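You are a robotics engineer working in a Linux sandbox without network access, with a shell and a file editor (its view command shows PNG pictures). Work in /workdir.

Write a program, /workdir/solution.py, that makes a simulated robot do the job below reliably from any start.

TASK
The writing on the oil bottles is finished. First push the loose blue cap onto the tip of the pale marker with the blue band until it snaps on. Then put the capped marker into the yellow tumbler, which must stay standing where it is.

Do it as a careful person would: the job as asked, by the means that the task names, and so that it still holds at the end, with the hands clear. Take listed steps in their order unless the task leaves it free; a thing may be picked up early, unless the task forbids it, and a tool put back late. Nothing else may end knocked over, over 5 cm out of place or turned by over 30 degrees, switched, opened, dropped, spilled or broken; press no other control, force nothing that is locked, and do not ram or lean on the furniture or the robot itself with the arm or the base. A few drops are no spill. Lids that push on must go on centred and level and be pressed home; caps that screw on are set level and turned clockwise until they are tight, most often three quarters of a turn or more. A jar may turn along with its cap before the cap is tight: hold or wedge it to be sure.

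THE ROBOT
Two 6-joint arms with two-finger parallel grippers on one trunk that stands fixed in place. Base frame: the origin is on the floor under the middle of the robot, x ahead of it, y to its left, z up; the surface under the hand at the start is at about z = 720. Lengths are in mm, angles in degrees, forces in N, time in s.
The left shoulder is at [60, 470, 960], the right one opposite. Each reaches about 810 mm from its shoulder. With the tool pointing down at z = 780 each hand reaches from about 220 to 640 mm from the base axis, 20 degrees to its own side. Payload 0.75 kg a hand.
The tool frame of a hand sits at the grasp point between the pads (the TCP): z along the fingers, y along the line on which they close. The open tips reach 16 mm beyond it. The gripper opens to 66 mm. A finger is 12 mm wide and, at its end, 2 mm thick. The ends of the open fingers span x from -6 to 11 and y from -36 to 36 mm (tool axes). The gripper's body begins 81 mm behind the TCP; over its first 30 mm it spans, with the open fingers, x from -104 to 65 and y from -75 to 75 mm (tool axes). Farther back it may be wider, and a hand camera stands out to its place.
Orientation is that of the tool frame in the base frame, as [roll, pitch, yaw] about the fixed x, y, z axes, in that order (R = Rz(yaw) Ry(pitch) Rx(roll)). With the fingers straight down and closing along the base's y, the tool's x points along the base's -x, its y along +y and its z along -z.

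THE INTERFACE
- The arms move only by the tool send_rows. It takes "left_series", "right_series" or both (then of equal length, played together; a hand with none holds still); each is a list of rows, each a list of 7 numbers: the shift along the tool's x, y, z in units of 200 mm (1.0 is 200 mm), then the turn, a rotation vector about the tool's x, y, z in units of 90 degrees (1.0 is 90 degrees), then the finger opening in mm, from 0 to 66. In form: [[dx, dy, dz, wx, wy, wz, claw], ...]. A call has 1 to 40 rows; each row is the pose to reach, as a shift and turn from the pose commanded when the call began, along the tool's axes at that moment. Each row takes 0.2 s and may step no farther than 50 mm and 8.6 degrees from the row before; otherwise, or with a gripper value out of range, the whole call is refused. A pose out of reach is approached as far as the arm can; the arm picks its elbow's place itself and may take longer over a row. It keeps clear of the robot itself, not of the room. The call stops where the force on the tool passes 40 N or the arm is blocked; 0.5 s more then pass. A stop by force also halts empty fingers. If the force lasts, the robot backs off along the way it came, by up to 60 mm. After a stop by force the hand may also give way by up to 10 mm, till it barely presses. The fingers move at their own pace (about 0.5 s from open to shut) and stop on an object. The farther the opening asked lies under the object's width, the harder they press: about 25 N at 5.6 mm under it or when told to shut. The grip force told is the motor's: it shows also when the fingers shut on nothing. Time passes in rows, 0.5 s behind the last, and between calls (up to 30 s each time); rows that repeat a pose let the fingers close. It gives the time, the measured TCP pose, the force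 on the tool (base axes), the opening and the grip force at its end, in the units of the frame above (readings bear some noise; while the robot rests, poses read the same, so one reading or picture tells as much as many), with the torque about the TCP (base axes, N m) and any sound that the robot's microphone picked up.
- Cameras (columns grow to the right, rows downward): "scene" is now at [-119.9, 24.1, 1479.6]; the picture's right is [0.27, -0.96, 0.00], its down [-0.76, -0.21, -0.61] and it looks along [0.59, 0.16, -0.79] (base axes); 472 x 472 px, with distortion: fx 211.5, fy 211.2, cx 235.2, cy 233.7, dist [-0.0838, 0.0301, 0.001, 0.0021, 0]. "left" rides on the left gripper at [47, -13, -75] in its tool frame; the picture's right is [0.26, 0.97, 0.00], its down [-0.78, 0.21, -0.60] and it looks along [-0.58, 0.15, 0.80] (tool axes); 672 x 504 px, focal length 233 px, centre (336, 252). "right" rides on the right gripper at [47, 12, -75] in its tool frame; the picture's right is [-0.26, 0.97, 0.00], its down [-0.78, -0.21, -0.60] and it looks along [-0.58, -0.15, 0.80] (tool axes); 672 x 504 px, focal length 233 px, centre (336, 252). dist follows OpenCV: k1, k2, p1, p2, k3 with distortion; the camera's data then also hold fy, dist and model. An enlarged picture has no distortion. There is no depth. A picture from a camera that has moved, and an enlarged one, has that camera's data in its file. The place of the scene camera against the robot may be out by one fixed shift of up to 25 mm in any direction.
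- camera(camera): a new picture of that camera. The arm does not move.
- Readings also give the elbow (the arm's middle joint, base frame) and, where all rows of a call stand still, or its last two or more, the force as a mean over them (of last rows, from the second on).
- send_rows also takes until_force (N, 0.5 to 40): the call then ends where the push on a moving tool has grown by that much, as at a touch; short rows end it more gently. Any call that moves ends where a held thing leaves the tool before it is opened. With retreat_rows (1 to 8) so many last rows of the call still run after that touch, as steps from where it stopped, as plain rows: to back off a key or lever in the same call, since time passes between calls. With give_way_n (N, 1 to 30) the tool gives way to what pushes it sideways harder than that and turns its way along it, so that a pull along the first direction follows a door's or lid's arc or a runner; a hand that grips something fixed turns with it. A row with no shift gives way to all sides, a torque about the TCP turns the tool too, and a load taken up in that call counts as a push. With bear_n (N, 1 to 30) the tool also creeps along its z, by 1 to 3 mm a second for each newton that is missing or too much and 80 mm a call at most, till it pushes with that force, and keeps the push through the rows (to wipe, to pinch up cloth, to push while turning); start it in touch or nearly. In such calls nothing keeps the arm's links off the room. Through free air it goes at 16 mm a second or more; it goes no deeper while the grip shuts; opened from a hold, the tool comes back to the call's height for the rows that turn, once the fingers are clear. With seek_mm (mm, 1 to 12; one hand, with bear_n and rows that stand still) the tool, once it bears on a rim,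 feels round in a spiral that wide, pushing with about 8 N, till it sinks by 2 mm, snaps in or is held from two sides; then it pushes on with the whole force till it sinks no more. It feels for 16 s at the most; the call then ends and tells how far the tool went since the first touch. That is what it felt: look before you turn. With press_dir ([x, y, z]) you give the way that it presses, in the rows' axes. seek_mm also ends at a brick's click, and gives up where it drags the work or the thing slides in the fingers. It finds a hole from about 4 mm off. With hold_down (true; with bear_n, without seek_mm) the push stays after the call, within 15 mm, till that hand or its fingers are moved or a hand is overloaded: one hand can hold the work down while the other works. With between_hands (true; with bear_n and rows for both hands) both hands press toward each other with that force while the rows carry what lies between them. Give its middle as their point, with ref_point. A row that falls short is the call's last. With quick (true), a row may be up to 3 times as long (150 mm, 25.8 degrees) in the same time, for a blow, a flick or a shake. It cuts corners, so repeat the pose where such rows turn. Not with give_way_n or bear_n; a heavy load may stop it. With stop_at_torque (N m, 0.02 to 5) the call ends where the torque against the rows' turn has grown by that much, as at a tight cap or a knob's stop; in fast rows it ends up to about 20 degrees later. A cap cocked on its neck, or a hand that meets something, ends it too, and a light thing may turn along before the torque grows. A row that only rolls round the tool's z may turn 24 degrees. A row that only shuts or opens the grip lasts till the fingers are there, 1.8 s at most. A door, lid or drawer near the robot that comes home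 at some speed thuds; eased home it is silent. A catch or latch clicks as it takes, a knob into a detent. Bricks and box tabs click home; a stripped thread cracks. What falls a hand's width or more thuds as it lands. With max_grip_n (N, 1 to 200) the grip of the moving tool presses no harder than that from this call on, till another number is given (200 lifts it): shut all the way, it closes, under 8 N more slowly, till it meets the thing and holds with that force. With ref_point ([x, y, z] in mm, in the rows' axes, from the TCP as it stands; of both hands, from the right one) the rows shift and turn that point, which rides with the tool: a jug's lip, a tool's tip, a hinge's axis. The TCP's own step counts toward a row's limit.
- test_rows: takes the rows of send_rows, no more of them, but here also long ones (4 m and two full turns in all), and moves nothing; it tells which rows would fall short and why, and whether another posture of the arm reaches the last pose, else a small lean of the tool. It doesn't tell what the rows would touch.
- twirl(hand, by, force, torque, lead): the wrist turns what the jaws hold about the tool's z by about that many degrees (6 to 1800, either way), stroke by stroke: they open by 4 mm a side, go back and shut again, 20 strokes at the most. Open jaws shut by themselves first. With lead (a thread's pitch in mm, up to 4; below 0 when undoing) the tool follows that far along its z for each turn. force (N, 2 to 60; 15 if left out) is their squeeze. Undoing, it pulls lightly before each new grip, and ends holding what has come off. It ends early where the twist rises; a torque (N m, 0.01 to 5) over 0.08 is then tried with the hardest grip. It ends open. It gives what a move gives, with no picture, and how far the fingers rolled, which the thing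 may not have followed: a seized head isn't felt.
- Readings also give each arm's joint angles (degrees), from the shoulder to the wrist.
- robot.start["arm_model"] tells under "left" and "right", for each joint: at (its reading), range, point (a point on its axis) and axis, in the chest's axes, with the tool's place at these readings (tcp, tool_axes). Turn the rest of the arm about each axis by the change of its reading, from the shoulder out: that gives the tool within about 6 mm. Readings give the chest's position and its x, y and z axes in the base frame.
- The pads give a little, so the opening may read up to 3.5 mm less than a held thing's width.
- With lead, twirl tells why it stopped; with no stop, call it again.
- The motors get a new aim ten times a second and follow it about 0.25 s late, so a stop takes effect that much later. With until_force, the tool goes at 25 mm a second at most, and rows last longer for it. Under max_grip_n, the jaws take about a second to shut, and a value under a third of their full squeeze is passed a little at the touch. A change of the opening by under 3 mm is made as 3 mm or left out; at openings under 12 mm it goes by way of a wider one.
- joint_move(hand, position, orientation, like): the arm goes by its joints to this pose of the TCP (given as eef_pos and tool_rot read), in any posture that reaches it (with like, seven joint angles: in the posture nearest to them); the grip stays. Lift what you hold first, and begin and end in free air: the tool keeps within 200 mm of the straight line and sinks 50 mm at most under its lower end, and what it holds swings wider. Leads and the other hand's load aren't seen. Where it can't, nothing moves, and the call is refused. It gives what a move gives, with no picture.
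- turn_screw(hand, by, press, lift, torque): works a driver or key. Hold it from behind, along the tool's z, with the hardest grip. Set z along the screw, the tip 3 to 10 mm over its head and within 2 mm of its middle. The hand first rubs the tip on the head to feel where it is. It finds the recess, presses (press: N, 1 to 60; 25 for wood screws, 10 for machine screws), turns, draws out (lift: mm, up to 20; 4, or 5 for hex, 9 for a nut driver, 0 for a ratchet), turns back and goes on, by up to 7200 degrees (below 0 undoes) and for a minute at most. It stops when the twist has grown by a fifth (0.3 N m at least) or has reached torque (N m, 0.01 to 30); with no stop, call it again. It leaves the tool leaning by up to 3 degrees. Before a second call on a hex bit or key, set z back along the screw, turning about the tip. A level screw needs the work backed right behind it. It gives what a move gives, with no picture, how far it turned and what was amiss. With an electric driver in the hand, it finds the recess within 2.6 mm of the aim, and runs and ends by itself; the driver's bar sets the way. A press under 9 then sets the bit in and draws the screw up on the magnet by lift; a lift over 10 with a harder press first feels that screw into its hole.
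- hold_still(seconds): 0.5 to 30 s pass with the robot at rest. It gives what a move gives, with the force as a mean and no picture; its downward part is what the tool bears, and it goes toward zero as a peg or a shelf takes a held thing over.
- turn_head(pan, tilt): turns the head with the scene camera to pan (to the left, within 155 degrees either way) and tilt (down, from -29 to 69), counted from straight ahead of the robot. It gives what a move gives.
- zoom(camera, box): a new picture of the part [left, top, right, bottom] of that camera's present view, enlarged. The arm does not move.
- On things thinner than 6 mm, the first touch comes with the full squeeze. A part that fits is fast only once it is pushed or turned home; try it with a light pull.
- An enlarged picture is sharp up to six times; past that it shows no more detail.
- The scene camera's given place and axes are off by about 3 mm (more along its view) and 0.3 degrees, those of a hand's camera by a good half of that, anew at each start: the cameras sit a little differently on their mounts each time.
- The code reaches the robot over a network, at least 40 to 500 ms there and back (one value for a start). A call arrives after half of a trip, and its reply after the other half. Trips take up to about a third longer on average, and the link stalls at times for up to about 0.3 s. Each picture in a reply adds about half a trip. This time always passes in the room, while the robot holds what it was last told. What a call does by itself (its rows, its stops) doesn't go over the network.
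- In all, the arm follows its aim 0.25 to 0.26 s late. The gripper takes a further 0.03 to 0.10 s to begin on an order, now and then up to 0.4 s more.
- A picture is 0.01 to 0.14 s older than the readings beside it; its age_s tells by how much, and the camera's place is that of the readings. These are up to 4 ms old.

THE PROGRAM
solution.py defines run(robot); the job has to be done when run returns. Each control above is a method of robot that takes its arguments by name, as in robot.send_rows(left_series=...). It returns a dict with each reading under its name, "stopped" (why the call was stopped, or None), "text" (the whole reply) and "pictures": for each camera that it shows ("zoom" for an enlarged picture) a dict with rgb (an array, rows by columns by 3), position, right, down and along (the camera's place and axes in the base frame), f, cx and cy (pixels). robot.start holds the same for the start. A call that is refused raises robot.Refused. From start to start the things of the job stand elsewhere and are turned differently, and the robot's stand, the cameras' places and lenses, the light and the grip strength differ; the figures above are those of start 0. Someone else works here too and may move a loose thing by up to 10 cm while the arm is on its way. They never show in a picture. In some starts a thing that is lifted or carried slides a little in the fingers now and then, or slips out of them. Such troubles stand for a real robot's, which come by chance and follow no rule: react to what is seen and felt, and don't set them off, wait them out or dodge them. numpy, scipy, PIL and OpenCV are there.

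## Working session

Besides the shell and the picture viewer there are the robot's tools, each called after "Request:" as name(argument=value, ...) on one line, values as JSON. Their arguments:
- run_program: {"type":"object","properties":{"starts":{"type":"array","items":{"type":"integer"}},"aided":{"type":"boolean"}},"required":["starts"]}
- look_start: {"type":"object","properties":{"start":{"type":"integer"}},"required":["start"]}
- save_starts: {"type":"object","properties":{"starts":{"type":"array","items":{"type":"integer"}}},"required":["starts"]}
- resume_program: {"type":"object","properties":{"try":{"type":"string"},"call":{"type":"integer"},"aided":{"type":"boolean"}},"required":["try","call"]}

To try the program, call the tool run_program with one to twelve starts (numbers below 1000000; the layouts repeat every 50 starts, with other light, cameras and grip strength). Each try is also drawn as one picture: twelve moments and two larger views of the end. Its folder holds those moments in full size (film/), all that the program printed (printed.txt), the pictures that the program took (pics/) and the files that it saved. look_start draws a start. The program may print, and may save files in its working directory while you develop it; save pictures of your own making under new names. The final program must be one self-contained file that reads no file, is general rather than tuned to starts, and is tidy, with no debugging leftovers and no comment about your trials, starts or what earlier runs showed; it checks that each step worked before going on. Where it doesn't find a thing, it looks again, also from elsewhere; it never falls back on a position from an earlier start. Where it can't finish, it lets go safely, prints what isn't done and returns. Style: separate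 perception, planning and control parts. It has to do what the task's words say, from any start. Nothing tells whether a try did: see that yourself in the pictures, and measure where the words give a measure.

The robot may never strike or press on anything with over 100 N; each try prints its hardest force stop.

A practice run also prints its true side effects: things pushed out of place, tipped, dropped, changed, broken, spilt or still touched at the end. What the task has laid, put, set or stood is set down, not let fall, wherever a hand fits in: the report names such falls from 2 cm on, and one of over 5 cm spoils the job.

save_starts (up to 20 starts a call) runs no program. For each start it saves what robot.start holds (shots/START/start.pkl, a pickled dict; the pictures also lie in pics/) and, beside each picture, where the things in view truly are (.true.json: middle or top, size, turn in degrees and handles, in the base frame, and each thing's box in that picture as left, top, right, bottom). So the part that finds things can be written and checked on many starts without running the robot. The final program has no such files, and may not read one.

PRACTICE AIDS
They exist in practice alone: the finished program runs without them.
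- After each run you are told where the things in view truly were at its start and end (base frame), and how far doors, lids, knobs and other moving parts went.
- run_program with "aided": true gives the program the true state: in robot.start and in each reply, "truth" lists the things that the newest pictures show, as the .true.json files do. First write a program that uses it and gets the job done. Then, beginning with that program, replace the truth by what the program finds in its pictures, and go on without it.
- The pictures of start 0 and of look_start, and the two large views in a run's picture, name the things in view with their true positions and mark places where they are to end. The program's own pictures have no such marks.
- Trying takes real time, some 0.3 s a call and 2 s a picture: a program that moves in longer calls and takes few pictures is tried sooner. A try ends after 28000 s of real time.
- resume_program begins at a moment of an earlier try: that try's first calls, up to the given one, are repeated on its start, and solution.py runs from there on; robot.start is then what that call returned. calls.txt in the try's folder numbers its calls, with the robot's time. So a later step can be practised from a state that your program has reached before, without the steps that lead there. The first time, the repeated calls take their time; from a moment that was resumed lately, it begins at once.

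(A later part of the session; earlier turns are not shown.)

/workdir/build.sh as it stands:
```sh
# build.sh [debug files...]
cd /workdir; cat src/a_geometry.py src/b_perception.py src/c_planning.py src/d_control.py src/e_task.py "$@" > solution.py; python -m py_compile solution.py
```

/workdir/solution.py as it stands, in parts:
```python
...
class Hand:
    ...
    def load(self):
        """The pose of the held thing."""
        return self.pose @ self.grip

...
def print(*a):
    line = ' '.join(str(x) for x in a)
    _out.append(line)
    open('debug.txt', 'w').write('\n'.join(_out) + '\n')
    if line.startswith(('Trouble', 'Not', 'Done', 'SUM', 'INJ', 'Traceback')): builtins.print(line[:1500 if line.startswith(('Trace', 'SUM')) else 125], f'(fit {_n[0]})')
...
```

Request:
run_program(starts=[101,102,103,104,106,108,109,111,113,117,118,119])

```text
start 101: the program ran to its end; ended at 157 s after 112 calls; force stops 0; side effects: none; picture: runs/023_start101/film.png
truly, at the start (base frame, mm): blue marker middle [402.0, 109.0, 729.0], turned -2.0 degrees; yellow tumbler middle [451.0, 284.0, 791.0], turned 156.0 degrees; blue marker cap middle [390.0, -71.0, 738.0], turned -90.0 degrees
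truly, at the end (base frame, mm): blue marker middle [459.0, 276.0, 789.0], turned 99.0 degrees; yellow tumbler middle [451.0, 284.0, 791.0], turned 156.0 degrees; blue marker cap middle [472.0, 267.0, 844.0], turned -16.0 degrees
truly, parts that move: near sanitiser bottle press disc turns from 0 (shut) to 22 (open) degrees: 14 at the start, 14 to 14 on the way, 14 at the end
Done: the capped marker stands in the tumbler. (fit 29)
SUM force ['24'] [' snap'] worst [(0.73, (28, 'watch')), (0.87, (26, 'find_grip'))] ['blue 457.'] (fit 29)

start 102: the program ran to its end; ended at 154 s after 114 calls; force stops 0; side effects: none; picture: runs/023_start102/film.png
truly, at the start (base frame, mm): blue marker middle [352.0, 109.0, 729.0], turned -2.0 degrees; yellow tumbler middle [322.0, 296.0, 791.0], turned 117.0 degrees; blue marker cap middle [340.0, -71.0, 738.0], turned -90.0 degrees
truly, at the end (base frame, mm): blue marker middle [332.0, 293.0, 789.0], turned 91.0 degrees; yellow tumbler middle [322.0, 296.0, 791.0], turned 117.0 degrees; blue marker cap middle [347.0, 286.0, 844.0], turned -16.0 degrees; maroon rag middle [617.0, -320.0, 731.0], its own corners [[577.0, -182.0, 721.0], [501.0, -407.0, 727.0], [676.0, -418.0, 724.0], [711.0, -270.0, 725.0]], 63% lying open
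truly, parts that move: near sanitiser bottle press disc turns from 0 (shut) to 22 (open) degrees: 14 at the start, 14 to 14 on the way, 14 at the end
Done: the capped marker stands in the tumbler. (fit 30)
SUM force ['21'] [' snap'] worst [(0.76, (29, 'watch')), (0.82, (13, 'find_grip'))] ['blue 449.'] (fit 30)

start 103: the program ran to its end; ended at 162 s after 114 calls; force stops 0; side effects: none; picture: runs/023_start103/film.png
truly, at the start (base frame, mm): blue marker middle [352.0, 109.0, 729.0], turned -2.0 degrees; yellow tumbler middle [362.0, 287.0, 791.0], turned 1.0 degrees; blue marker cap middle [340.0, -71.0, 738.0], turned -90.0 degrees
truly, at the end (base frame, mm): blue marker middle [373.0, 287.0, 789.0], turned 73.0 degrees; yellow tumbler middle [362.0, 287.0, 791.0], turned 1.0 degrees; blue marker cap middle [389.0, 286.0, 844.0], turned -6.0 degrees; maroon rag middle [617.0, -320.0, 731.0], its own corners [[577.0, -182.0, 721.0], [501.0, -407.0, 727.0], [676.0, -418.0, 724.0], [711.0, -270.0, 725.0]], 63% lying open
truly, parts that move: near sanitiser bottle press disc turns from 0 (shut) to 22 (open) degrees: 14 at the start, 14 to 14 on the way, 14 at the end
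Done: the capped marker stands in the tumbler. (fit 29)
SUM force ['24'] [' snap'] worst [(0.68, (28, 'watch')), (0.75, (21, 'confirm'))] ['blue 452.'] (fit 29)

start 104: the program ran to its end; ended at 207 s after 113 calls; force stops 0; side effects: none; picture: runs/023_start104/film.png
truly, at the start (base frame, mm): blue marker middle [402.0, 59.0, 729.0], turned -2.0 degrees; yellow tumbler middle [519.0, 144.0, 791.0], turned -156.0 degrees; blue marker cap middle [390.0, -121.0, 738.0], turned -90.0 degrees
truly, at the end (base frame, mm): blue marker middle [515.0, 145.0, 789.0], turned 79.0 degrees; yellow tumbler middle [519.0, 144.0, 791.0], turned -156.0 degrees; blue marker cap middle [516.0, 145.0, 846.0], turned -16.0 degrees
truly, parts that move: near sanitiser bottle press disc turns from 0 (shut) to 22 (open) degrees: 14 at the start, 14 to 14 on the way, 14 at the end
Done: the capped marker stands in the tumbler. (fit 29)
SUM force ['18'] [' snap'] worst [(0.68, (28, 'watch')), (0.85, (25, 'confirm'))] ['blue 527.'] (fit 29)

start 106: the program ran to its end; ended at 234 s after 145 calls; force stops 0; side effects: none; picture: runs/023_start106/film.png
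truly, at the start (base frame, mm): blue marker middle [402.0, 59.0, 729.0], turned -2.0 degrees; yellow tumbler middle [499.0, 30.0, 791.0], turned -19.0 degrees; blue marker cap middle [390.0, -121.0, 738.0], turned -90.0 degrees
truly, at the end (base frame, mm): blue marker middle [486.0, 38.0, 789.0], turned 24.0 degrees; yellow tumbler middle [499.0, 30.0, 791.0], turned -19.0 degrees; blue marker cap middle [478.0, 49.0, 845.0], turned -57.0 degrees
truly, parts that move: near sanitiser bottle press disc turns from 0 (shut) to 22 (open) degrees: 14 at the start, 14 to 14 on the way, 14 at the end
Done: the capped marker stands in the tumbler. (fit 37)
SUM force ['27'] [' snap'] worst [(0.6, (33, 'confirm')), (0.65, (36, 'watch'))] ['blue 435.'] (fit 37)

start 108: the program ran to its end; ended at 277 s after 145 calls; force stops 0; side effects: none; picture: runs/023_start108/film.png
truly, at the start (base frame, mm): blue marker middle [302.0, 109.0, 729.0], turned -2.0 degrees; yellow tumbler middle [389.0, 177.0, 791.0], turned 28.0 degrees; blue marker cap middle [290.0, -71.0, 738.0], turned -90.0 degrees
truly, at the end (base frame, mm): blue marker middle [400.0, 179.0, 789.0], turned 128.0 degrees; yellow tumbler middle [389.0, 177.0, 791.0], turned 28.0 degrees; blue marker cap middle [416.0, 179.0, 844.0], turned -3.0 degrees; maroon rag middle [567.0, -320.0, 731.0], its own corners [[527.0, -182.0, 721.0], [451.0, -407.0, 727.0], [626.0, -418.0, 724.0], [661.0, -270.0, 725.0]], 63% lying open; second oil bottle press disc middle [709.0, -440.0, 882.0], turned to 0.0 degrees (shut 0.0, open 22.0); white cap middle [709.0, -440.0, 868.0], turned -107.0 degrees
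truly, parts that move: near sanitiser bottle press disc turns from 0 (shut) to 22 (open) degrees: 14 at the start, 14 to 14 on the way, 14 at the end; first oil bottle press disc turns from 0 (shut) to 22 (open) degrees: 0 at the start, 0 to 0 on the way, 0 at the end; second oil bottle press disc turns from 0 (shut) to 22 (open) degrees: 0 at the start, 0 to 0 on the way, 0 at the end
Trouble: there is no place to stand the marker (fit 12)
Done: the capped marker stands in the tumbler. (fit 39)
SUM force ['24'] [' snap'] worst [(0.7, (14, 'confirm')), (0.75, (38, 'watch'))] ['blue 468.'] (fit 39)

start 109: the program ran to its end; ended at 173 s after 115 calls; force stops 0; side effects: none; picture: runs/023_start109/film.png
truly, at the start (base frame, mm): blue marker middle [352.0, 59.0, 729.0], turned -2.0 degrees; yellow tumbler middle [286.0, 202.0, 791.0], turned 69.0 degrees; blue marker cap middle [340.0, -121.0, 738.0], turned -90.0 degrees
truly, at the end (base frame, mm): blue marker middle [297.0, 198.0, 789.0], turned 66.0 degrees; yellow tumbler middle [286.0, 202.0, 791.0], turned 69.0 degrees; blue marker cap middle [311.0, 191.0, 844.0], turned -6.0 degrees; maroon rag middle [617.0, -370.0, 731.0], its own corners [[577.0, -232.0, 721.0], [501.0, -457.0, 727.0], [676.0, -468.0, 724.0], [711.0, -320.0, 725.0]], 63% lying open
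truly, parts that move: near sanitiser bottle press disc turns from 0 (shut) to 22 (open) degrees: 14 at the start, 14 to 14 on the way, 14 at the end
Done: the capped marker stands in the tumbler. (fit 29)
SUM force ['15'] [' snap'] worst [(0.82, (15, 'watch')), (0.83, (6, 'find_grip'))] ['blue 458.'] (fit 29)

start 111: the program ran to its end; ended at 204 s after 150 calls; force stops 0; side effects: none; picture: runs/023_start111/film.png
truly, at the start (base frame, mm): blue marker middle [402.0, 59.0, 729.0], turned -2.0 degrees; yellow tumbler middle [487.0, 42.0, 791.0], turned 69.0 degrees; blue marker cap middle [390.0, -121.0, 738.0], turned -90.0 degrees
truly, at the end (base frame, mm): blue marker middle [476.0, 47.0, 788.0], turned 16.0 degrees; yellow tumbler middle [487.0, 42.0, 791.0], turned 69.0 degrees; blue marker cap middle [462.0, 53.0, 844.0], turned -47.0 degrees
truly, parts that move: near sanitiser bottle press disc turns from 0 (shut) to 22 (open) degrees: 14 at the start, 14 to 14 on the way, 14 at the end
Done: the capped marker stands in the tumbler. (fit 36)
SUM force ['21'] [' snap'] worst [(0.71, (35, 'watch')), (0.74, (32, 'confirm'))] ['blue 458.'] (fit 36)

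start 113: the program ran to its end; ended at 160 s after 120 calls; force stops 0; side effects: none; picture: runs/023_start113/film.png
truly, at the start (base frame, mm): blue marker middle [352.0, 59.0, 729.0], turned -2.0 degrees; yellow tumbler middle [457.0, 116.0, 791.0], turned 80.0 degrees; blue marker cap middle [340.0, -121.0, 738.0], turned -90.0 degrees
truly, at the end (base frame, mm): blue marker middle [456.0, 114.0, 789.0], turned 74.0 degrees; yellow tumbler middle [457.0, 116.0, 791.0], turned 80.0 degrees; blue marker cap middle [455.0, 114.0, 846.0], turned 179.0 degrees; maroon rag middle [617.0, -371.0, 731.0], its own corners [[577.0, -232.0, 721.0], [501.0, -457.0, 727.0], [676.0, -468.0, 724.0], [711.0, -320.0, 725.0]], 63% lying open
truly, parts that move: near sanitiser bottle press disc turns from 0 (shut) to 22 (open) degrees: 14 at the start, 14 to 14 on the way, 14 at the end; first oil bottle press disc turns from 0 (shut) to 22 (open) degrees: 0 at the start, 0 to 0 on the way, 0 at the end
Done: the capped marker stands in the tumbler. (fit 29)
SUM force ['15'] [' snap'] worst [(0.72, (28, 'watch')), (0.81, (5, 'sight'))] ['blue 517.'] (fit 29)

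start 117: the program ran to its end; ended at 169 s after 118 calls; force stops 0; side effects: none; picture: runs/023_start117/film.png
truly, at the start (base frame, mm): blue marker middle [302.0, 109.0, 729.0], turned -2.0 degrees; yellow tumbler middle [306.0, 307.0, 791.0], turned -72.0 degrees; second oil bottle press disc middle [709.0, -440.0, 882.0], turned to 0.0 degrees (shut 0.0, open 22.0); white cap middle [709.0, -440.0, 868.0], turned -107.0 degrees; third oil bottle press disc middle [708.0, -548.0, 882.0], turned to 0.0 degrees (shut 0.0, open 22.0); white cap middle [708.0, -548.0, 868.0], turned -86.0 degrees; first oil bottle press disc middle [728.0, -369.0, 882.0], turned to 0.0 degrees (shut 0.0, open 22.0); maroon rag middle [567.0, -320.0, 731.0], its own corners [[527.0, -182.0, 721.0], [451.0, -407.0, 727.0], [626.0, -418.0, 724.0], [661.0, -270.0, 725.0]], 63% lying open; white cap middle [728.0, -369.0, 868.0], turned -94.0 degrees; masking tape roll middle [639.0, -521.0, 729.0], turned -70.0 degrees; blank oil bottle middle [709.0, -440.0, 797.0], turned -107.0 degrees; far sanitiser bottle press disc middle [759.0, -529.0, 882.0], turned to 0.0 degrees (shut 0.0, open 22.0); oil bottle middle [708.0, -548.0, 797.0], turned -86.0 degrees; white cap middle [759.0, -529.0, 868.0], turned 166.0 degrees; fifth oil bottle press disc middle [789.0, -479.0, 882.0], turned to 0.0 degrees (shut 0.0, open 22.0); oil bottle middle [728.0, -369.0, 797.0], turned -94.0 degrees
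truly, at the end (base frame, mm): blue marker middle [316.0, 313.0, 788.0], turned 69.0 degrees; yellow tumbler middle [306.0, 307.0, 791.0], turned -72.0 degrees; blue marker cap middle [328.0, 324.0, 844.0], turned -161.0 degrees; maroon rag middle [567.0, -320.0, 731.0], its own corners [[527.0, -182.0, 721.0], [451.0, -407.0, 727.0], [626.0, -418.0, 724.0], [661.0, -270.0, 725.0]], 63% lying open; second oil bottle press disc middle [709.0, -440.0, 882.0], turned to 0.0 degrees (shut 0.0, open 22.0); white cap middle [709.0, -440.0, 868.0], turned -107.0 degrees; first oil bottle press disc middle [728.0, -369.0, 882.0], turned to 0.0 degrees (shut 0.0, open 22.0); white cap middle [728.0, -369.0, 868.0], turned -94.0 degrees; near sanitiser bottle press disc middle [711.0, -228.0, 882.0], turned to 14.0 degrees (shut 0.0, open 22.0); white cap middle [712.0, -228.0, 868.0], turned -52.0 degrees
truly, parts that move: second oil bottle press disc turns from 0 (shut) to 22 (open) degrees: 0 at the start, 0 to 0 on the way, 0 at the end; third oil bottle press disc turns from 0 (shut) to 22 (open) degrees: 0 at the start, 0 to 0 on the way, 0 at the end; first oil bottle press disc turns from 0 (shut) to 22 (open) degrees: 0 at the start, 0 to 0 on the way, 0 at the end; far sanitiser bottle press disc turns from 0 (shut) to 22 (open) degrees: 0 at the start, 0 to 0 on the way, 0 at the end; fifth oil bottle press disc turns from 0 (shut) to 22 (open) degrees: 0 at the start, 0 to 0 on the way, 0 at the end; near sanitiser bottle press disc turns from 0 (shut) to 22 (open) degrees: 14 at the start, 14 to 14 on the way, 14 at the end
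Done: the capped marker stands in the tumbler. (fit 29)
SUM force ['24'] [' snap'] worst [(0.8, (28, 'watch')), (0.87, (24, 'find_grip'))] ['blue 429.'] (fit 29)

start 118: the program ran to its end; ended at 194 s after 123 calls; force stops 0; side effects: none; picture: runs/023_start118/film.png
truly, at the start (base frame, mm): blue marker middle [402.0, 109.0, 729.0], turned -2.0 degrees; yellow tumbler middle [502.0, 200.0, 791.0], turned -41.0 degrees; blue marker cap middle [390.0, -71.0, 738.0], turned -90.0 degrees
truly, at the end (base frame, mm): blue marker middle [505.0, 200.0, 789.0], turned 94.0 degrees; yellow tumbler middle [502.0, 200.0, 791.0], turned -41.0 degrees; blue marker cap middle [506.0, 200.0, 846.0], turned 1.0 degrees
truly, parts that move: near sanitiser bottle press disc turns from 0 (shut) to 22 (open) degrees: 14 at the start, 14 to 14 on the way, 14 at the end
Done: the capped marker stands in the tumbler. (fit 29)
SUM force ['24'] [' snap'] worst [(0.78, (28, 'watch')), (0.8, (25, 'confirm'))] ['blue 512.'] (fit 29)

start 119: the program ran to its end; ended at 167 s after 111 calls; force stops 0; side effects: none; picture: runs/023_start119/film.png
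truly, at the start (base frame, mm): blue marker middle [402.0, 9.0, 729.0], turned -2.0 degrees; yellow tumbler middle [451.0, 202.0, 791.0], turned 149.0 degrees; blue marker cap middle [390.0, -171.0, 738.0], turned -90.0 degrees
truly, at the end (base frame, mm): blue marker middle [461.0, 205.0, 789.0], turned 94.0 degrees; yellow tumbler middle [451.0, 202.0, 791.0], turned 149.0 degrees; blue marker cap middle [477.0, 208.0, 844.0], turned 12.0 degrees
truly, parts that move: near sanitiser bottle press disc turns from 0 (shut) to 22 (open) degrees: 14 at the start, 14 to 14 on the way, 14 at the end
Done: the capped marker stands in the tumbler. (fit 29)
SUM force ['18'] [' snap'] worst [(0.67, (28, 'watch')), (0.85, (21, 'confirm'))] ['blue 467.'] (fit 29)
```

```bash
cd /workdir && cut -c1-250 runs/023_start108/debug.txt | grep -v "^  search\|offsets" | head -48
```

```text
survey {'tumbler': (array([412.7, 179.2, 790.7]), array([0., 0., 1.])), 'marker': (array([324.6, 110.2, 729. ]), array([0., 1., 0.])), 'cap': (array([312.9, -69.9, 738. ]), array([ 0., -0., -1.]))}
  fit 1 gauge ['tumbler', 'marker', 'cap'] agree [[177, 93, 0], [93, 119, 0], [0, 31, 84]] differ [[23, 7, 0], [12, 8, 0], [0, 0, 2]]
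pick right cap [311.8 -69.7 738. ] [ 0. -0. -1.] tool z [-0.  0. -1.]
  fit 2 confirm ['tumbler'] agree [[178]] differ [[22]]
  fit 3 confirm ['cap'] agree [[83]] differ [[3]]
  fit 4 sight ['cap'] agree [[111]] differ [[3]]
  fit 5 sight ['cap'] agree [[119]] differ [[5]]
  fit 6 find_grip ['cap'] agree [[98]] differ [[9]]
  grip right [-0.5 -0.3  0.2 -0.4  1.1 -1.2] [ 2.5  0.4 -1.7] [-1.1 -0.4 57.3] 18.5
pick left marker [323.4 110.  729. ] [0. 1. 0.] tool z [ 0.   0.2 -1. ]
  fit 7 confirm ['tumbler'] agree [[127]] differ [[22]]
  fit 8 confirm ['marker'] agree [[122]] differ [[6]]
  fit 9 sight ['marker'] agree [[127]] differ [[15]]
  fit 10 sight ['marker'] agree [[172]] differ [[17]]
  fit 11 find_grip ['marker'] agree [[183]] differ [[2]]
  grip left [ 2.6  1.2  0.6  0.5 -1.9 -0.2] [-49.2   1.2  -4.4] [55.2 -0.5 15.5] 16.3
  fit 12 find_grip ['marker'] agree [[133]] differ [[7]]
  grip left [ 5.3 -0.6  0.2 -0.5 -5.6  0.1] [-47.6   0.6  -9.4] [53.4  0.1 20.9] 16.3
Trouble: there is no place to stand the marker
  fit 13 find_grip ['cap'] agree [[93]] differ [[15]]
  grip right [-0.1 -0.1 -0.2 -0.2  0.1 -0.4] [ 2.6  0.5 -1.8] [-1.3 -0.6 57.3] 18.5
  fit 14 confirm ['tumbler'] agree [[65]] differ [[28]]
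survey {'tumbler': (array([411.1, 178.7, 790.7]), array([0., 0., 1.]))}
  fit 15 find_grip ['marker'] agree [[186]] differ [[3]]
  grip left [-0.5  0.1  0.2  0.   0.  -0. ] [-47.6   0.7  -8.9] [53.4  0.  20.8] 16.3
  fit 16 watch ['marker'] agree [[0], [185]] differ [[0], [4]]
  rear [469.9  22.4 756.5] [57.3  0.1 -0.2]
put left marker [407.6  20.1 729. ] [1. 0. 0.]
pick left marker [407.6  20.1 729. ] [1. 0. 0.] tool z [ 0.1  0.  -1. ]
  fit 17 confirm ['tumbler'] agree [[176]] differ [[24]]
  fit 18 confirm ['marker'] agree [[101]] differ [[7]]
  fit 19 sight ['marker', 'tumbler'] agree [[133, 17], [106, 51]] differ [[3, 4], [2, 15]]
  fit 20 sight ['marker'] agree [[167]] differ [[6]]
  fit 21 find_grip ['marker'] agree [[166]] differ [[4]]
  grip left [ 2.3  1.   2.1  0.2 -1.8 -0.1] [-61.    1.   -0.5] [56.4 -0.2 10. ] 16.3
  fit 22 find_grip ['marker'] agree [[126]] differ [[10]]
  grip left [ 0.8 -0.3  2.3 -0.3 -0.5  0. ] [-58.6   0.7  -0.9] [56.3  0.1 10.5] 16.3
  fit 23 watch ['marker'] agree [[52], [125]] differ [[5], [11]]
  rear [442.7 -76.7 742.8] [  1.4   8.  -56.7]
  fit 24 find_grip ['cap'] agree [[89]] differ [[18]]
  grip right [-0.2 -0.2  1.5 -0.3  0.3 -0. ] [ 2.8  0.7 -0.3] [-1.5 -0.9 57.3] 18.5
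  fit 25 watch ['marker', 'cap'] agree [[51, 88], [123, 76], [44, 90]] differ [[11, 1], [8, 16], [22, 14]]
  mouth [  1.4   1.3 -33.5] tilt [-0.1  0.4]
  rear [446.7 -72.1 722.8] [ -0.4   6.5 -56.9]
  fit 26 watch ['marker', 'cap'] agree [[53, 78], [120, 78], [38, 90]] differ [[9, 1], [5, 24], [29, 15]]
  mouth [ -0.3  -1.1 -10.9] tilt [ 0.3 -0.4]
  rear [446.7 -72.7 722.8] [ -0.1   6.3 -56.9]
  fit 27 watch ['loosely capped marker'] agree [[94], [195], [134]] differ [[7], [32], [29]]
```

View /workdir/runs/023_start108/film.png

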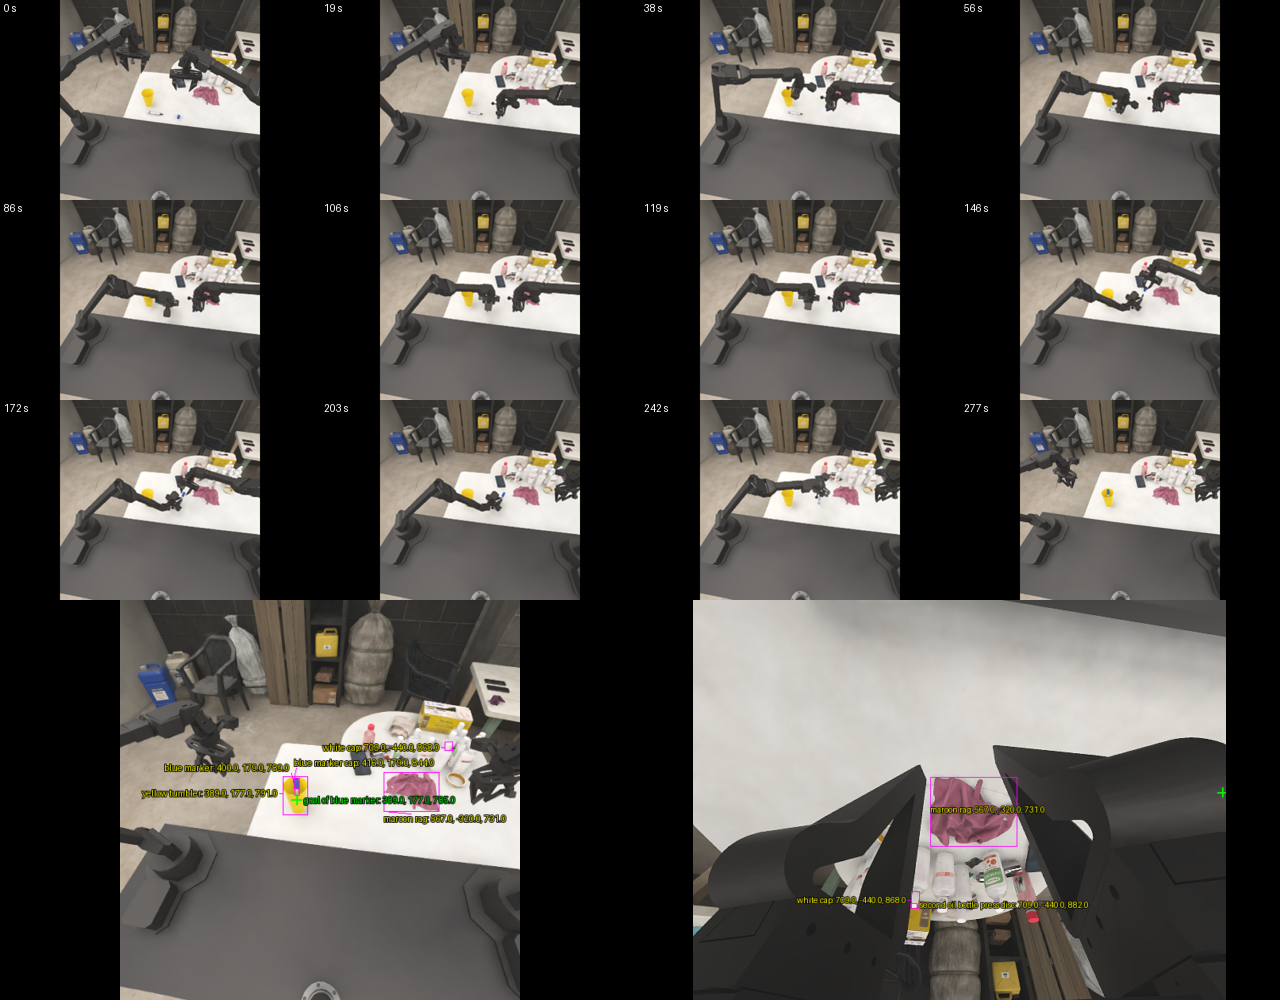

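```bash
cd /workdir && bash build.sh && awk 'length>120{print FILENAME": "FNR": "length}' solution.py; python -m pyflakes solution.py 2>&1 | head; python - <<'E'
import ast,re,collections
src=open('/workdir/solution.py').read();t=ast.parse(src)
names=[]
for n in ast.walk(t):
    if isinstance(n,(ast.FunctionDef,ast.ClassDef)): names.append(n.name)
for n in t.body:
    if isinstance(n,ast.Assign):
        for x in ast.walk(n.targets[0]):
            if isinstance(x,ast.Name): names.append(x.id)
for n in ast.walk(t):
    if isinstance(n,ast.Attribute) and isinstance(n.ctx,ast.Store): names.append(n.attr)
for n in sorted(set(names)):
    c=len(re.findall(r'\b'+n+r'\b',src))
    if c<2: print('unused',n)
loads=collections.Counter(n.attr for n in ast.walk(t) if isinstance(n,ast.Attribute) and isinstance(n.ctx,ast.Load))
print('stored only',{n.attr for n in ast.walk(t) if isinstance(n,ast.Attribute) and isinstance(n.ctx,ast.Store) and not loads[n.attr]})
E
grep -n "open(\|pickle\|truth\|debug\|print(" solution.py; grep -n "#" solution.py | grep -v "====\|----" | cut -c1-170; wc -l solution.py
```

```text
python3.13: No module named pyflakes
stored only set()
1862:                print(f"Trouble: {trouble}")
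1864:            print(f"Not done: the {hand.side} hand is not free and clear.")
1866:            print("Not done: the cap is not snapped onto the marker.")
1867:        print("Not done: the marker is not in the tumbler." if not self.stowed
1882:            return print("Done: the capped marker stands in the tumbler.")
1884:            print(f"Trouble: {trouble}")
18:# Geometry and the shapes of the things
134:# The marker's axis runs from its nib to its rear end, the cap's from its top to its mouth.
136:SEATED = COLLAR - CAP_LENGTH        # where the top of a seated cap lies on the marker's axis
187:        self.limits[4, 0] = 0       # the wrist stays bent one way, clear of its singular posture
239:# Perception
647:        if facing > 0.67 and np.percentile(rim, 15) > 0.05:     # seen aslant, the hole's wall looks blue too
734:PATCH = {TUMBLER: ("yellow", 80, 2000, 20000),      # colour, height, least and greatest area
783:        self.height = Unknown(np.eye(4))        # by how much the camera is higher than it is said to be
845:# Planning
879:PLATE_FRONT, PLATE_TOP = 190.0, 840.0       # the plate that the arms stand on
880:CLUTTER_FRONT, CLUTTER_TOP = 700.0, 960.0   # the far side of the table, where the bottles are
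919:PAD = np.array([1.5, 0.0, 16.0])    # the middle of the fingertips' ends, in the tool frame
921:TAKEN_STANDING = (CAP, CAPPED)      # these are taken from above for use, so they are stood up first if they lie
922:OVER_RIM = TUMBLER_HEIGHT + 18      # a lift that takes the marker's lower end well over the tumbler's rim
1092:    shape, approach = hand.held, hand.grip[2, :3]       # the tool's z in the thing's frame
1165:    ways = ((0, 0), (50, 0), (100, 0), (60, 60), (150, 0), (120, 100), (200, 60))   # up, and back
1184:UNDER_FINGERTIPS = pose(position=PAD)       # the pose in the tool frame of a cap that is being pressed
1185:STANDOFF = 60.0                             # how far over its seat a cap is brought first
1238:# Control
1242:STIFFNESS = np.array([3.5] * 3 + [1.05] * 3)        # of the joints, in N m per degree
1244:OFFSET_DRIFT = np.array([0.3, 0.25, 0.3, 1.5, 1.2, 1.5, 2.5, 2.5, 1.5])     # from one posture to quite another
1256:        self.held, self.grip = None, None       # the shape in the fingers and its pose in the tool frame
1257:        self.ready = False                      # whether that grip suits what comes next
1258:        self.tried = []                         # the shapes and grips that it has gone for so far
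1435:# The job
1444:        self.marker = MARKER    # the marker's present shape: bare, loosely capped or capped
1445:        self.tumbler = pose()   # where the tumbler was last seen
1446:        self.spots = []         # places that are known to be on the table's free part
1447:        self.presses = 0        # presses without a snap since the cap was slipped on
1888 solution.py
```

Request:
run_program(starts=[20,21,22,23,24,25,26,27,28,29,30,31])

```text
start 20: the program ran to its end; ended at 310 s after 165 calls; force stops 0; side effects: none; picture: runs/024_start20/film.png
truly, at the start (base frame, mm): blue marker middle [402.0, 9.0, 729.0], turned -2.0 degrees; yellow tumbler middle [508.0, 64.0, 791.0], turned 145.0 degrees; blue marker cap middle [390.0, -171.0, 738.0], turned -90.0 degrees
truly, at the end (base frame, mm): blue marker middle [500.0, 70.0, 789.0], turned 36.0 degrees; yellow tumbler middle [508.0, 64.0, 791.0], turned 145.0 degrees; blue marker cap middle [488.0, 82.0, 844.0], turned 125.0 degrees
truly, parts that move: near sanitiser bottle press disc turns from 0 (shut) to 22 (open) degrees: 14 at the start, 14 to 14 on the way, 14 at the end
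Done: the capped marker stands in the tumbler.

start 21: the program ran to its end; ended at 163 s after 112 calls; force stops 0; side effects: none; picture: runs/024_start21/film.png
truly, at the start (base frame, mm): blue marker middle [352.0, 59.0, 729.0], turned -2.0 degrees; yellow tumbler middle [347.0, 212.0, 791.0], turned 176.0 degrees; blue marker cap middle [340.0, -121.0, 738.0], turned -90.0 degrees
truly, at the end (base frame, mm): blue marker middle [357.0, 208.0, 789.0], turned 59.0 degrees; yellow tumbler middle [347.0, 212.0, 791.0], turned 176.0 degrees; blue marker cap middle [373.0, 205.0, 844.0], turned -31.0 degrees; maroon rag middle [617.0, -371.0, 731.0], its own corners [[577.0, -232.0, 721.0], [501.0, -457.0, 727.0], [676.0, -468.0, 724.0], [711.0, -320.0, 725.0]], 63% lying open
truly, parts that move: near sanitiser bottle press disc turns from 0 (shut) to 22 (open) degrees: 14 at the start, 14 to 14 on the way, 14 at the end
Done: the capped marker stands in the tumbler.

start 22: the program ran to its end; ended at 195 s after 118 calls; force stops 0; side effects: none; picture: runs/024_start22/film.png
truly, at the start (base frame, mm): blue marker middle [352.0, 59.0, 729.0], turned -2.0 degrees; yellow tumbler middle [305.0, 240.0, 791.0], turned 71.0 degrees; blue marker cap middle [340.0, -121.0, 738.0], turned -90.0 degrees
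truly, at the end (base frame, mm): blue marker middle [304.0, 242.0, 789.0], turned 74.0 degrees; yellow tumbler middle [305.0, 240.0, 791.0], turned 71.0 degrees; blue marker cap middle [305.0, 242.0, 846.0], turned -22.0 degrees; maroon rag middle [617.0, -370.0, 731.0], its own corners [[577.0, -232.0, 721.0], [501.0, -457.0, 727.0], [676.0, -468.0, 724.0], [711.0, -320.0, 725.0]], 63% lying open
truly, parts that move: near sanitiser bottle press disc turns from 0 (shut) to 22 (open) degrees: 14 at the start, 14 to 14 on the way, 14 at the end
Done: the capped marker stands in the tumbler.

start 23: the program ran to its end; ended at 176 s after 117 calls; force stops 0; side effects: none; picture: runs/024_start23/film.png
truly, at the start (base frame, mm): blue marker middle [402.0, 59.0, 729.0], turned -2.0 degrees; yellow tumbler middle [517.0, 238.0, 791.0], turned 6.0 degrees; blue marker cap middle [390.0, -121.0, 738.0], turned -90.0 degrees
truly, at the end (base frame, mm): blue marker middle [516.0, 239.0, 789.0], turned 85.0 degrees; yellow tumbler middle [517.0, 238.0, 791.0], turned 6.0 degrees; blue marker cap middle [517.0, 238.0, 846.0], turned -35.0 degrees
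truly, parts that move: near sanitiser bottle press disc turns from 0 (shut) to 22 (open) degrees: 14 at the start, 14 to 14 on the way, 14 at the end
Done: the capped marker stands in the tumbler.

start 24: the program ran to its end; ended at 183 s after 115 calls; force stops 0; side effects: none; picture: runs/024_start24/film.png
truly, at the start (base frame, mm): blue marker middle [402.0, 59.0, 729.0], turned -2.0 degrees; yellow tumbler middle [478.0, 187.0, 791.0], turned 88.0 degrees; blue marker cap middle [390.0, -121.0, 738.0], turned -90.0 degrees
truly, at the end (base frame, mm): blue marker middle [487.0, 182.0, 789.0], turned 103.0 degrees; yellow tumbler middle [478.0, 187.0, 791.0], turned 88.0 degrees; blue marker cap middle [501.0, 174.0, 844.0], turned -15.0 degrees
truly, parts that move: near sanitiser bottle press disc turns from 0 (shut) to 22 (open) degrees: 14 at the start, 14 to 14 on the way, 14 at the end
Done: the capped marker stands in the tumbler.

start 25: the program ran to its end; ended at 195 s after 125 calls; force stops 0; side effects: none; picture: runs/024_start25/film.png
truly, at the start (base frame, mm): blue marker middle [402.0, 109.0, 729.0], turned -2.0 degrees; yellow tumbler middle [423.0, 264.0, 791.0], turned 170.0 degrees; blue marker cap middle [390.0, -71.0, 738.0], turned -90.0 degrees
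truly, at the end (base frame, mm): blue marker middle [434.0, 270.0, 789.0], turned 117.0 degrees; yellow tumbler middle [423.0, 264.0, 791.0], turned 170.0 degrees; blue marker cap middle [446.0, 279.0, 844.0], turned 19.0 degrees
truly, parts that move: near sanitiser bottle press disc turns from 0 (shut) to 22 (open) degrees: 14 at the start, 14 to 14 on the way, 14 at the end
Done: the capped marker stands in the tumbler.

start 26: the program ran to its end; ended at 177 s after 117 calls; force stops 0; side effects: none; picture: runs/024_start26/film.png
truly, at the start (base frame, mm): blue marker middle [352.0, 109.0, 729.0], turned -2.0 degrees; yellow tumbler middle [461.0, 245.0, 791.0], turned -150.0 degrees; blue marker cap middle [340.0, -71.0, 738.0], turned -90.0 degrees
truly, at the end (base frame, mm): blue marker middle [471.0, 247.0, 789.0], turned 101.0 degrees; yellow tumbler middle [461.0, 245.0, 791.0], turned -150.0 degrees; blue marker cap middle [488.0, 248.0, 844.0], turned 3.0 degrees; maroon rag middle [617.0, -321.0, 731.0], its own corners [[577.0, -182.0, 721.0], [501.0, -407.0, 727.0], [676.0, -418.0, 724.0], [711.0, -270.0, 725.0]], 63% lying open
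truly, parts that move: near sanitiser bottle press disc turns from 0 (shut) to 22 (open) degrees: 14 at the start, 14 to 14 on the way, 14 at the end
Done: the capped marker stands in the tumbler.

start 27: the program ran to its end; ended at 172 s after 122 calls; force stops 0; side effects: none; picture: runs/024_start27/film.png
truly, at the start (base frame, mm): blue marker middle [352.0, 59.0, 729.0], turned -2.0 degrees; yellow tumbler middle [460.0, 216.0, 791.0], turned 76.0 degrees; blue marker cap middle [340.0, -121.0, 738.0], turned -90.0 degrees
truly, at the end (base frame, mm): blue marker middle [469.0, 213.0, 789.0], turned 92.0 degrees; yellow tumbler middle [460.0, 216.0, 791.0], turned 76.0 degrees; blue marker cap middle [485.0, 207.0, 843.0], turned -15.0 degrees; maroon rag middle [617.0, -370.0, 731.0], its own corners [[577.0, -232.0, 721.0], [501.0, -457.0, 727.0], [676.0, -468.0, 724.0], [711.0, -320.0, 725.0]], 63% lying open
truly, parts that move: near sanitiser bottle press disc turns from 0 (shut) to 22 (open) degrees: 14 at the start, 14 to 14 on the way, 14 at the end
Done: the capped marker stands in the tumbler.

start 28: the program ran to its end; ended at 153 s after 116 calls; force stops 0; side effects: none; picture: runs/024_start28/film.png
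truly, at the start (base frame, mm): blue marker middle [402.0, 59.0, 729.0], turned -2.0 degrees; yellow tumbler middle [494.0, 153.0, 791.0], turned -18.0 degrees; blue marker cap middle [390.0, -121.0, 738.0], turned -90.0 degrees
truly, at the end (base frame, mm): blue marker middle [502.0, 146.0, 789.0], turned 95.0 degrees; yellow tumbler middle [494.0, 153.0, 791.0], turned -18.0 degrees; blue marker cap middle [517.0, 139.0, 844.0], turned -14.0 degrees
truly, parts that move: near sanitiser bottle press disc turns from 0 (shut) to 22 (open) degrees: 14 at the start, 14 to 14 on the way, 14 at the end
Done: the capped marker stands in the tumbler.

start 29: the program ran to its end; ended at 183 s after 134 calls; force stops 0; side effects: none; picture: runs/024_start29/film.png
truly, at the start (base frame, mm): blue marker middle [402.0, 59.0, 729.0], turned -2.0 degrees; yellow tumbler middle [497.0, 14.0, 791.0], turned 72.0 degrees; blue marker cap middle [390.0, -121.0, 738.0], turned -90.0 degrees
truly, at the end (base frame, mm): blue marker middle [486.0, 17.0, 788.0], turned 28.0 degrees; yellow tumbler middle [497.0, 14.0, 791.0], turned 72.0 degrees; blue marker cap middle [472.0, 24.0, 843.0], turned -48.0 degrees; maroon rag middle [667.0, -370.0, 731.0], its own corners [[627.0, -232.0, 721.0], [551.0, -457.0, 727.0], [726.0, -468.0, 724.0], [761.0, -320.0, 725.0]], 63% lying open
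truly, parts that move: near sanitiser bottle press disc turns from 0 (shut) to 22 (open) degrees: 14 at the start, 14 to 14 on the way, 14 at the end
Done: the capped marker stands in the tumbler.

start 30: the program ran to its end; ended at 176 s after 122 calls; force stops 0; side effects: none; picture: runs/024_start30/film.png
truly, at the start (base frame, mm): blue marker middle [402.0, 109.0, 729.0], turned -2.0 degrees; yellow tumbler middle [501.0, 168.0, 791.0], turned -66.0 degrees; blue marker cap middle [390.0, -71.0, 738.0], turned -90.0 degrees
truly, at the end (base frame, mm): blue marker middle [497.0, 167.0, 789.0], turned 84.0 degrees; yellow tumbler middle [501.0, 168.0, 791.0], turned -66.0 degrees; blue marker cap middle [498.0, 167.0, 846.0], turned -30.0 degrees
truly, parts that move: near sanitiser bottle press disc turns from 0 (shut) to 22 (open) degrees: 14 at the start, 14 to 14 on the way, 14 at the end
Done: the capped marker stands in the tumbler.

start 31: the program ran to its end; ended at 215 s after 147 calls; force stops 0; side effects: none; picture: runs/024_start31/film.png
truly, at the start (base frame, mm): blue marker middle [352.0, 59.0, 729.0], turned -2.0 degrees; yellow tumbler middle [464.0, 54.0, 791.0], turned 54.0 degrees; blue marker cap middle [340.0, -121.0, 738.0], turned -90.0 degrees
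truly, at the end (base frame, mm): blue marker middle [463.0, 55.0, 789.0], turned 53.0 degrees; yellow tumbler middle [464.0, 54.0, 791.0], turned 54.0 degrees; blue marker cap middle [463.0, 56.0, 846.0], turned 135.0 degrees; maroon rag middle [617.0, -371.0, 731.0], its own corners [[577.0, -232.0, 721.0], [501.0, -457.0, 727.0], [676.0, -468.0, 724.0], [711.0, -320.0, 725.0]], 63% lying open
truly, parts that move: near sanitiser bottle press disc turns from 0 (shut) to 22 (open) degrees: 14 at the start, 14 to 14 on the way, 14 at the end; first oil bottle press disc turns from 0 (shut) to 22 (open) degrees: 0 at the start, 0 to 0 on the way, 0 at the end
Done: the capped marker stands in the tumbler.
```

```bash
cd /workdir && cp solution.py tmp/solution_024.py && ls runs/024_start20 runs/024_start20/film && head -c 600 runs/024_start20/calls.txt | head -5; cat > tmp/ends.py <<'E'
import sys,glob,json,numpy as np,cv2
from PIL import Image
ims=[]
for d in sorted(glob.glob(f'/workdir/runs/{sys.argv[1]}_start*')):
    z=sorted(glob.glob(d+'/pics/*zoom.png'))
    hand=[f for f in z if json.load(open(f[:-3]+'json'))['position'][2]<1400][-1]
    pair=[np.array(Image.open(f).convert('RGB').resize((w,250))) for f,w in ((hand,333),(z[-1],250))]
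    i=np.ascontiguousarray(np.hstack(pair));cv2.putText(i,d.split('_')[-1],(4,18),0,.6,(255,0,0),2);ims.append(i)
while len(ims)%3: ims.append(ims[0]*0)
Image.fromarray(np.vstack([np.hstack(ims[k:k+3]) for k in range(0,len(ims),3)])).save('/workdir/tmp/ends.png')
E
python tmp/ends.py 024; python - <<'E'
import numpy as np
ends={20:([500,70,789],[488,82,844]),21:([357,208,789],[373,205,844]),22:([304,242,789],[305,242,846]),23:([516,239,789],[517,238,846]),24:([487,182,789],[501,174,844]),25:([434,270,789],[446,279,844]),26:([471,247,789],[488,248,844]),27:([469,213,789],[485,207,843]),28:([502,146,789],[517,139,844]),29:([486,17,788],[472,24,843]),30:([497,167,789],[498,167,846]),31:([463,55,789],[463,56,846])}
print({k:round(float(np.linalg.norm(np.subtract(*v))),1) for k,v in ends.items()})
E
```

```text
runs/024_start20:
calls.txt
film
film.png
pics
printed.txt
solution.py

runs/024_start20/film:
00_0s.png
01_20s.png
02_39s.png
03_63s.png
04_89s.png
05_116s.png
06_139s.png
07_166s.png
08_199s.png
09_235s.png
10_278s.png
11_310s.png
1 1.2 s joint_move
2 2.3 s joint_move
3 2.7 s zoom
4 3.3 s zoom
5 3.9 s zoom
{20: 57.6, 21: 57.4, 22: 57.0, 23: 57.0, 24: 57.3, 25: 57.0, 26: 57.6, 27: 56.6, 28: 57.4, 29: 57.2, 30: 57.0, 31: 57.0}
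```

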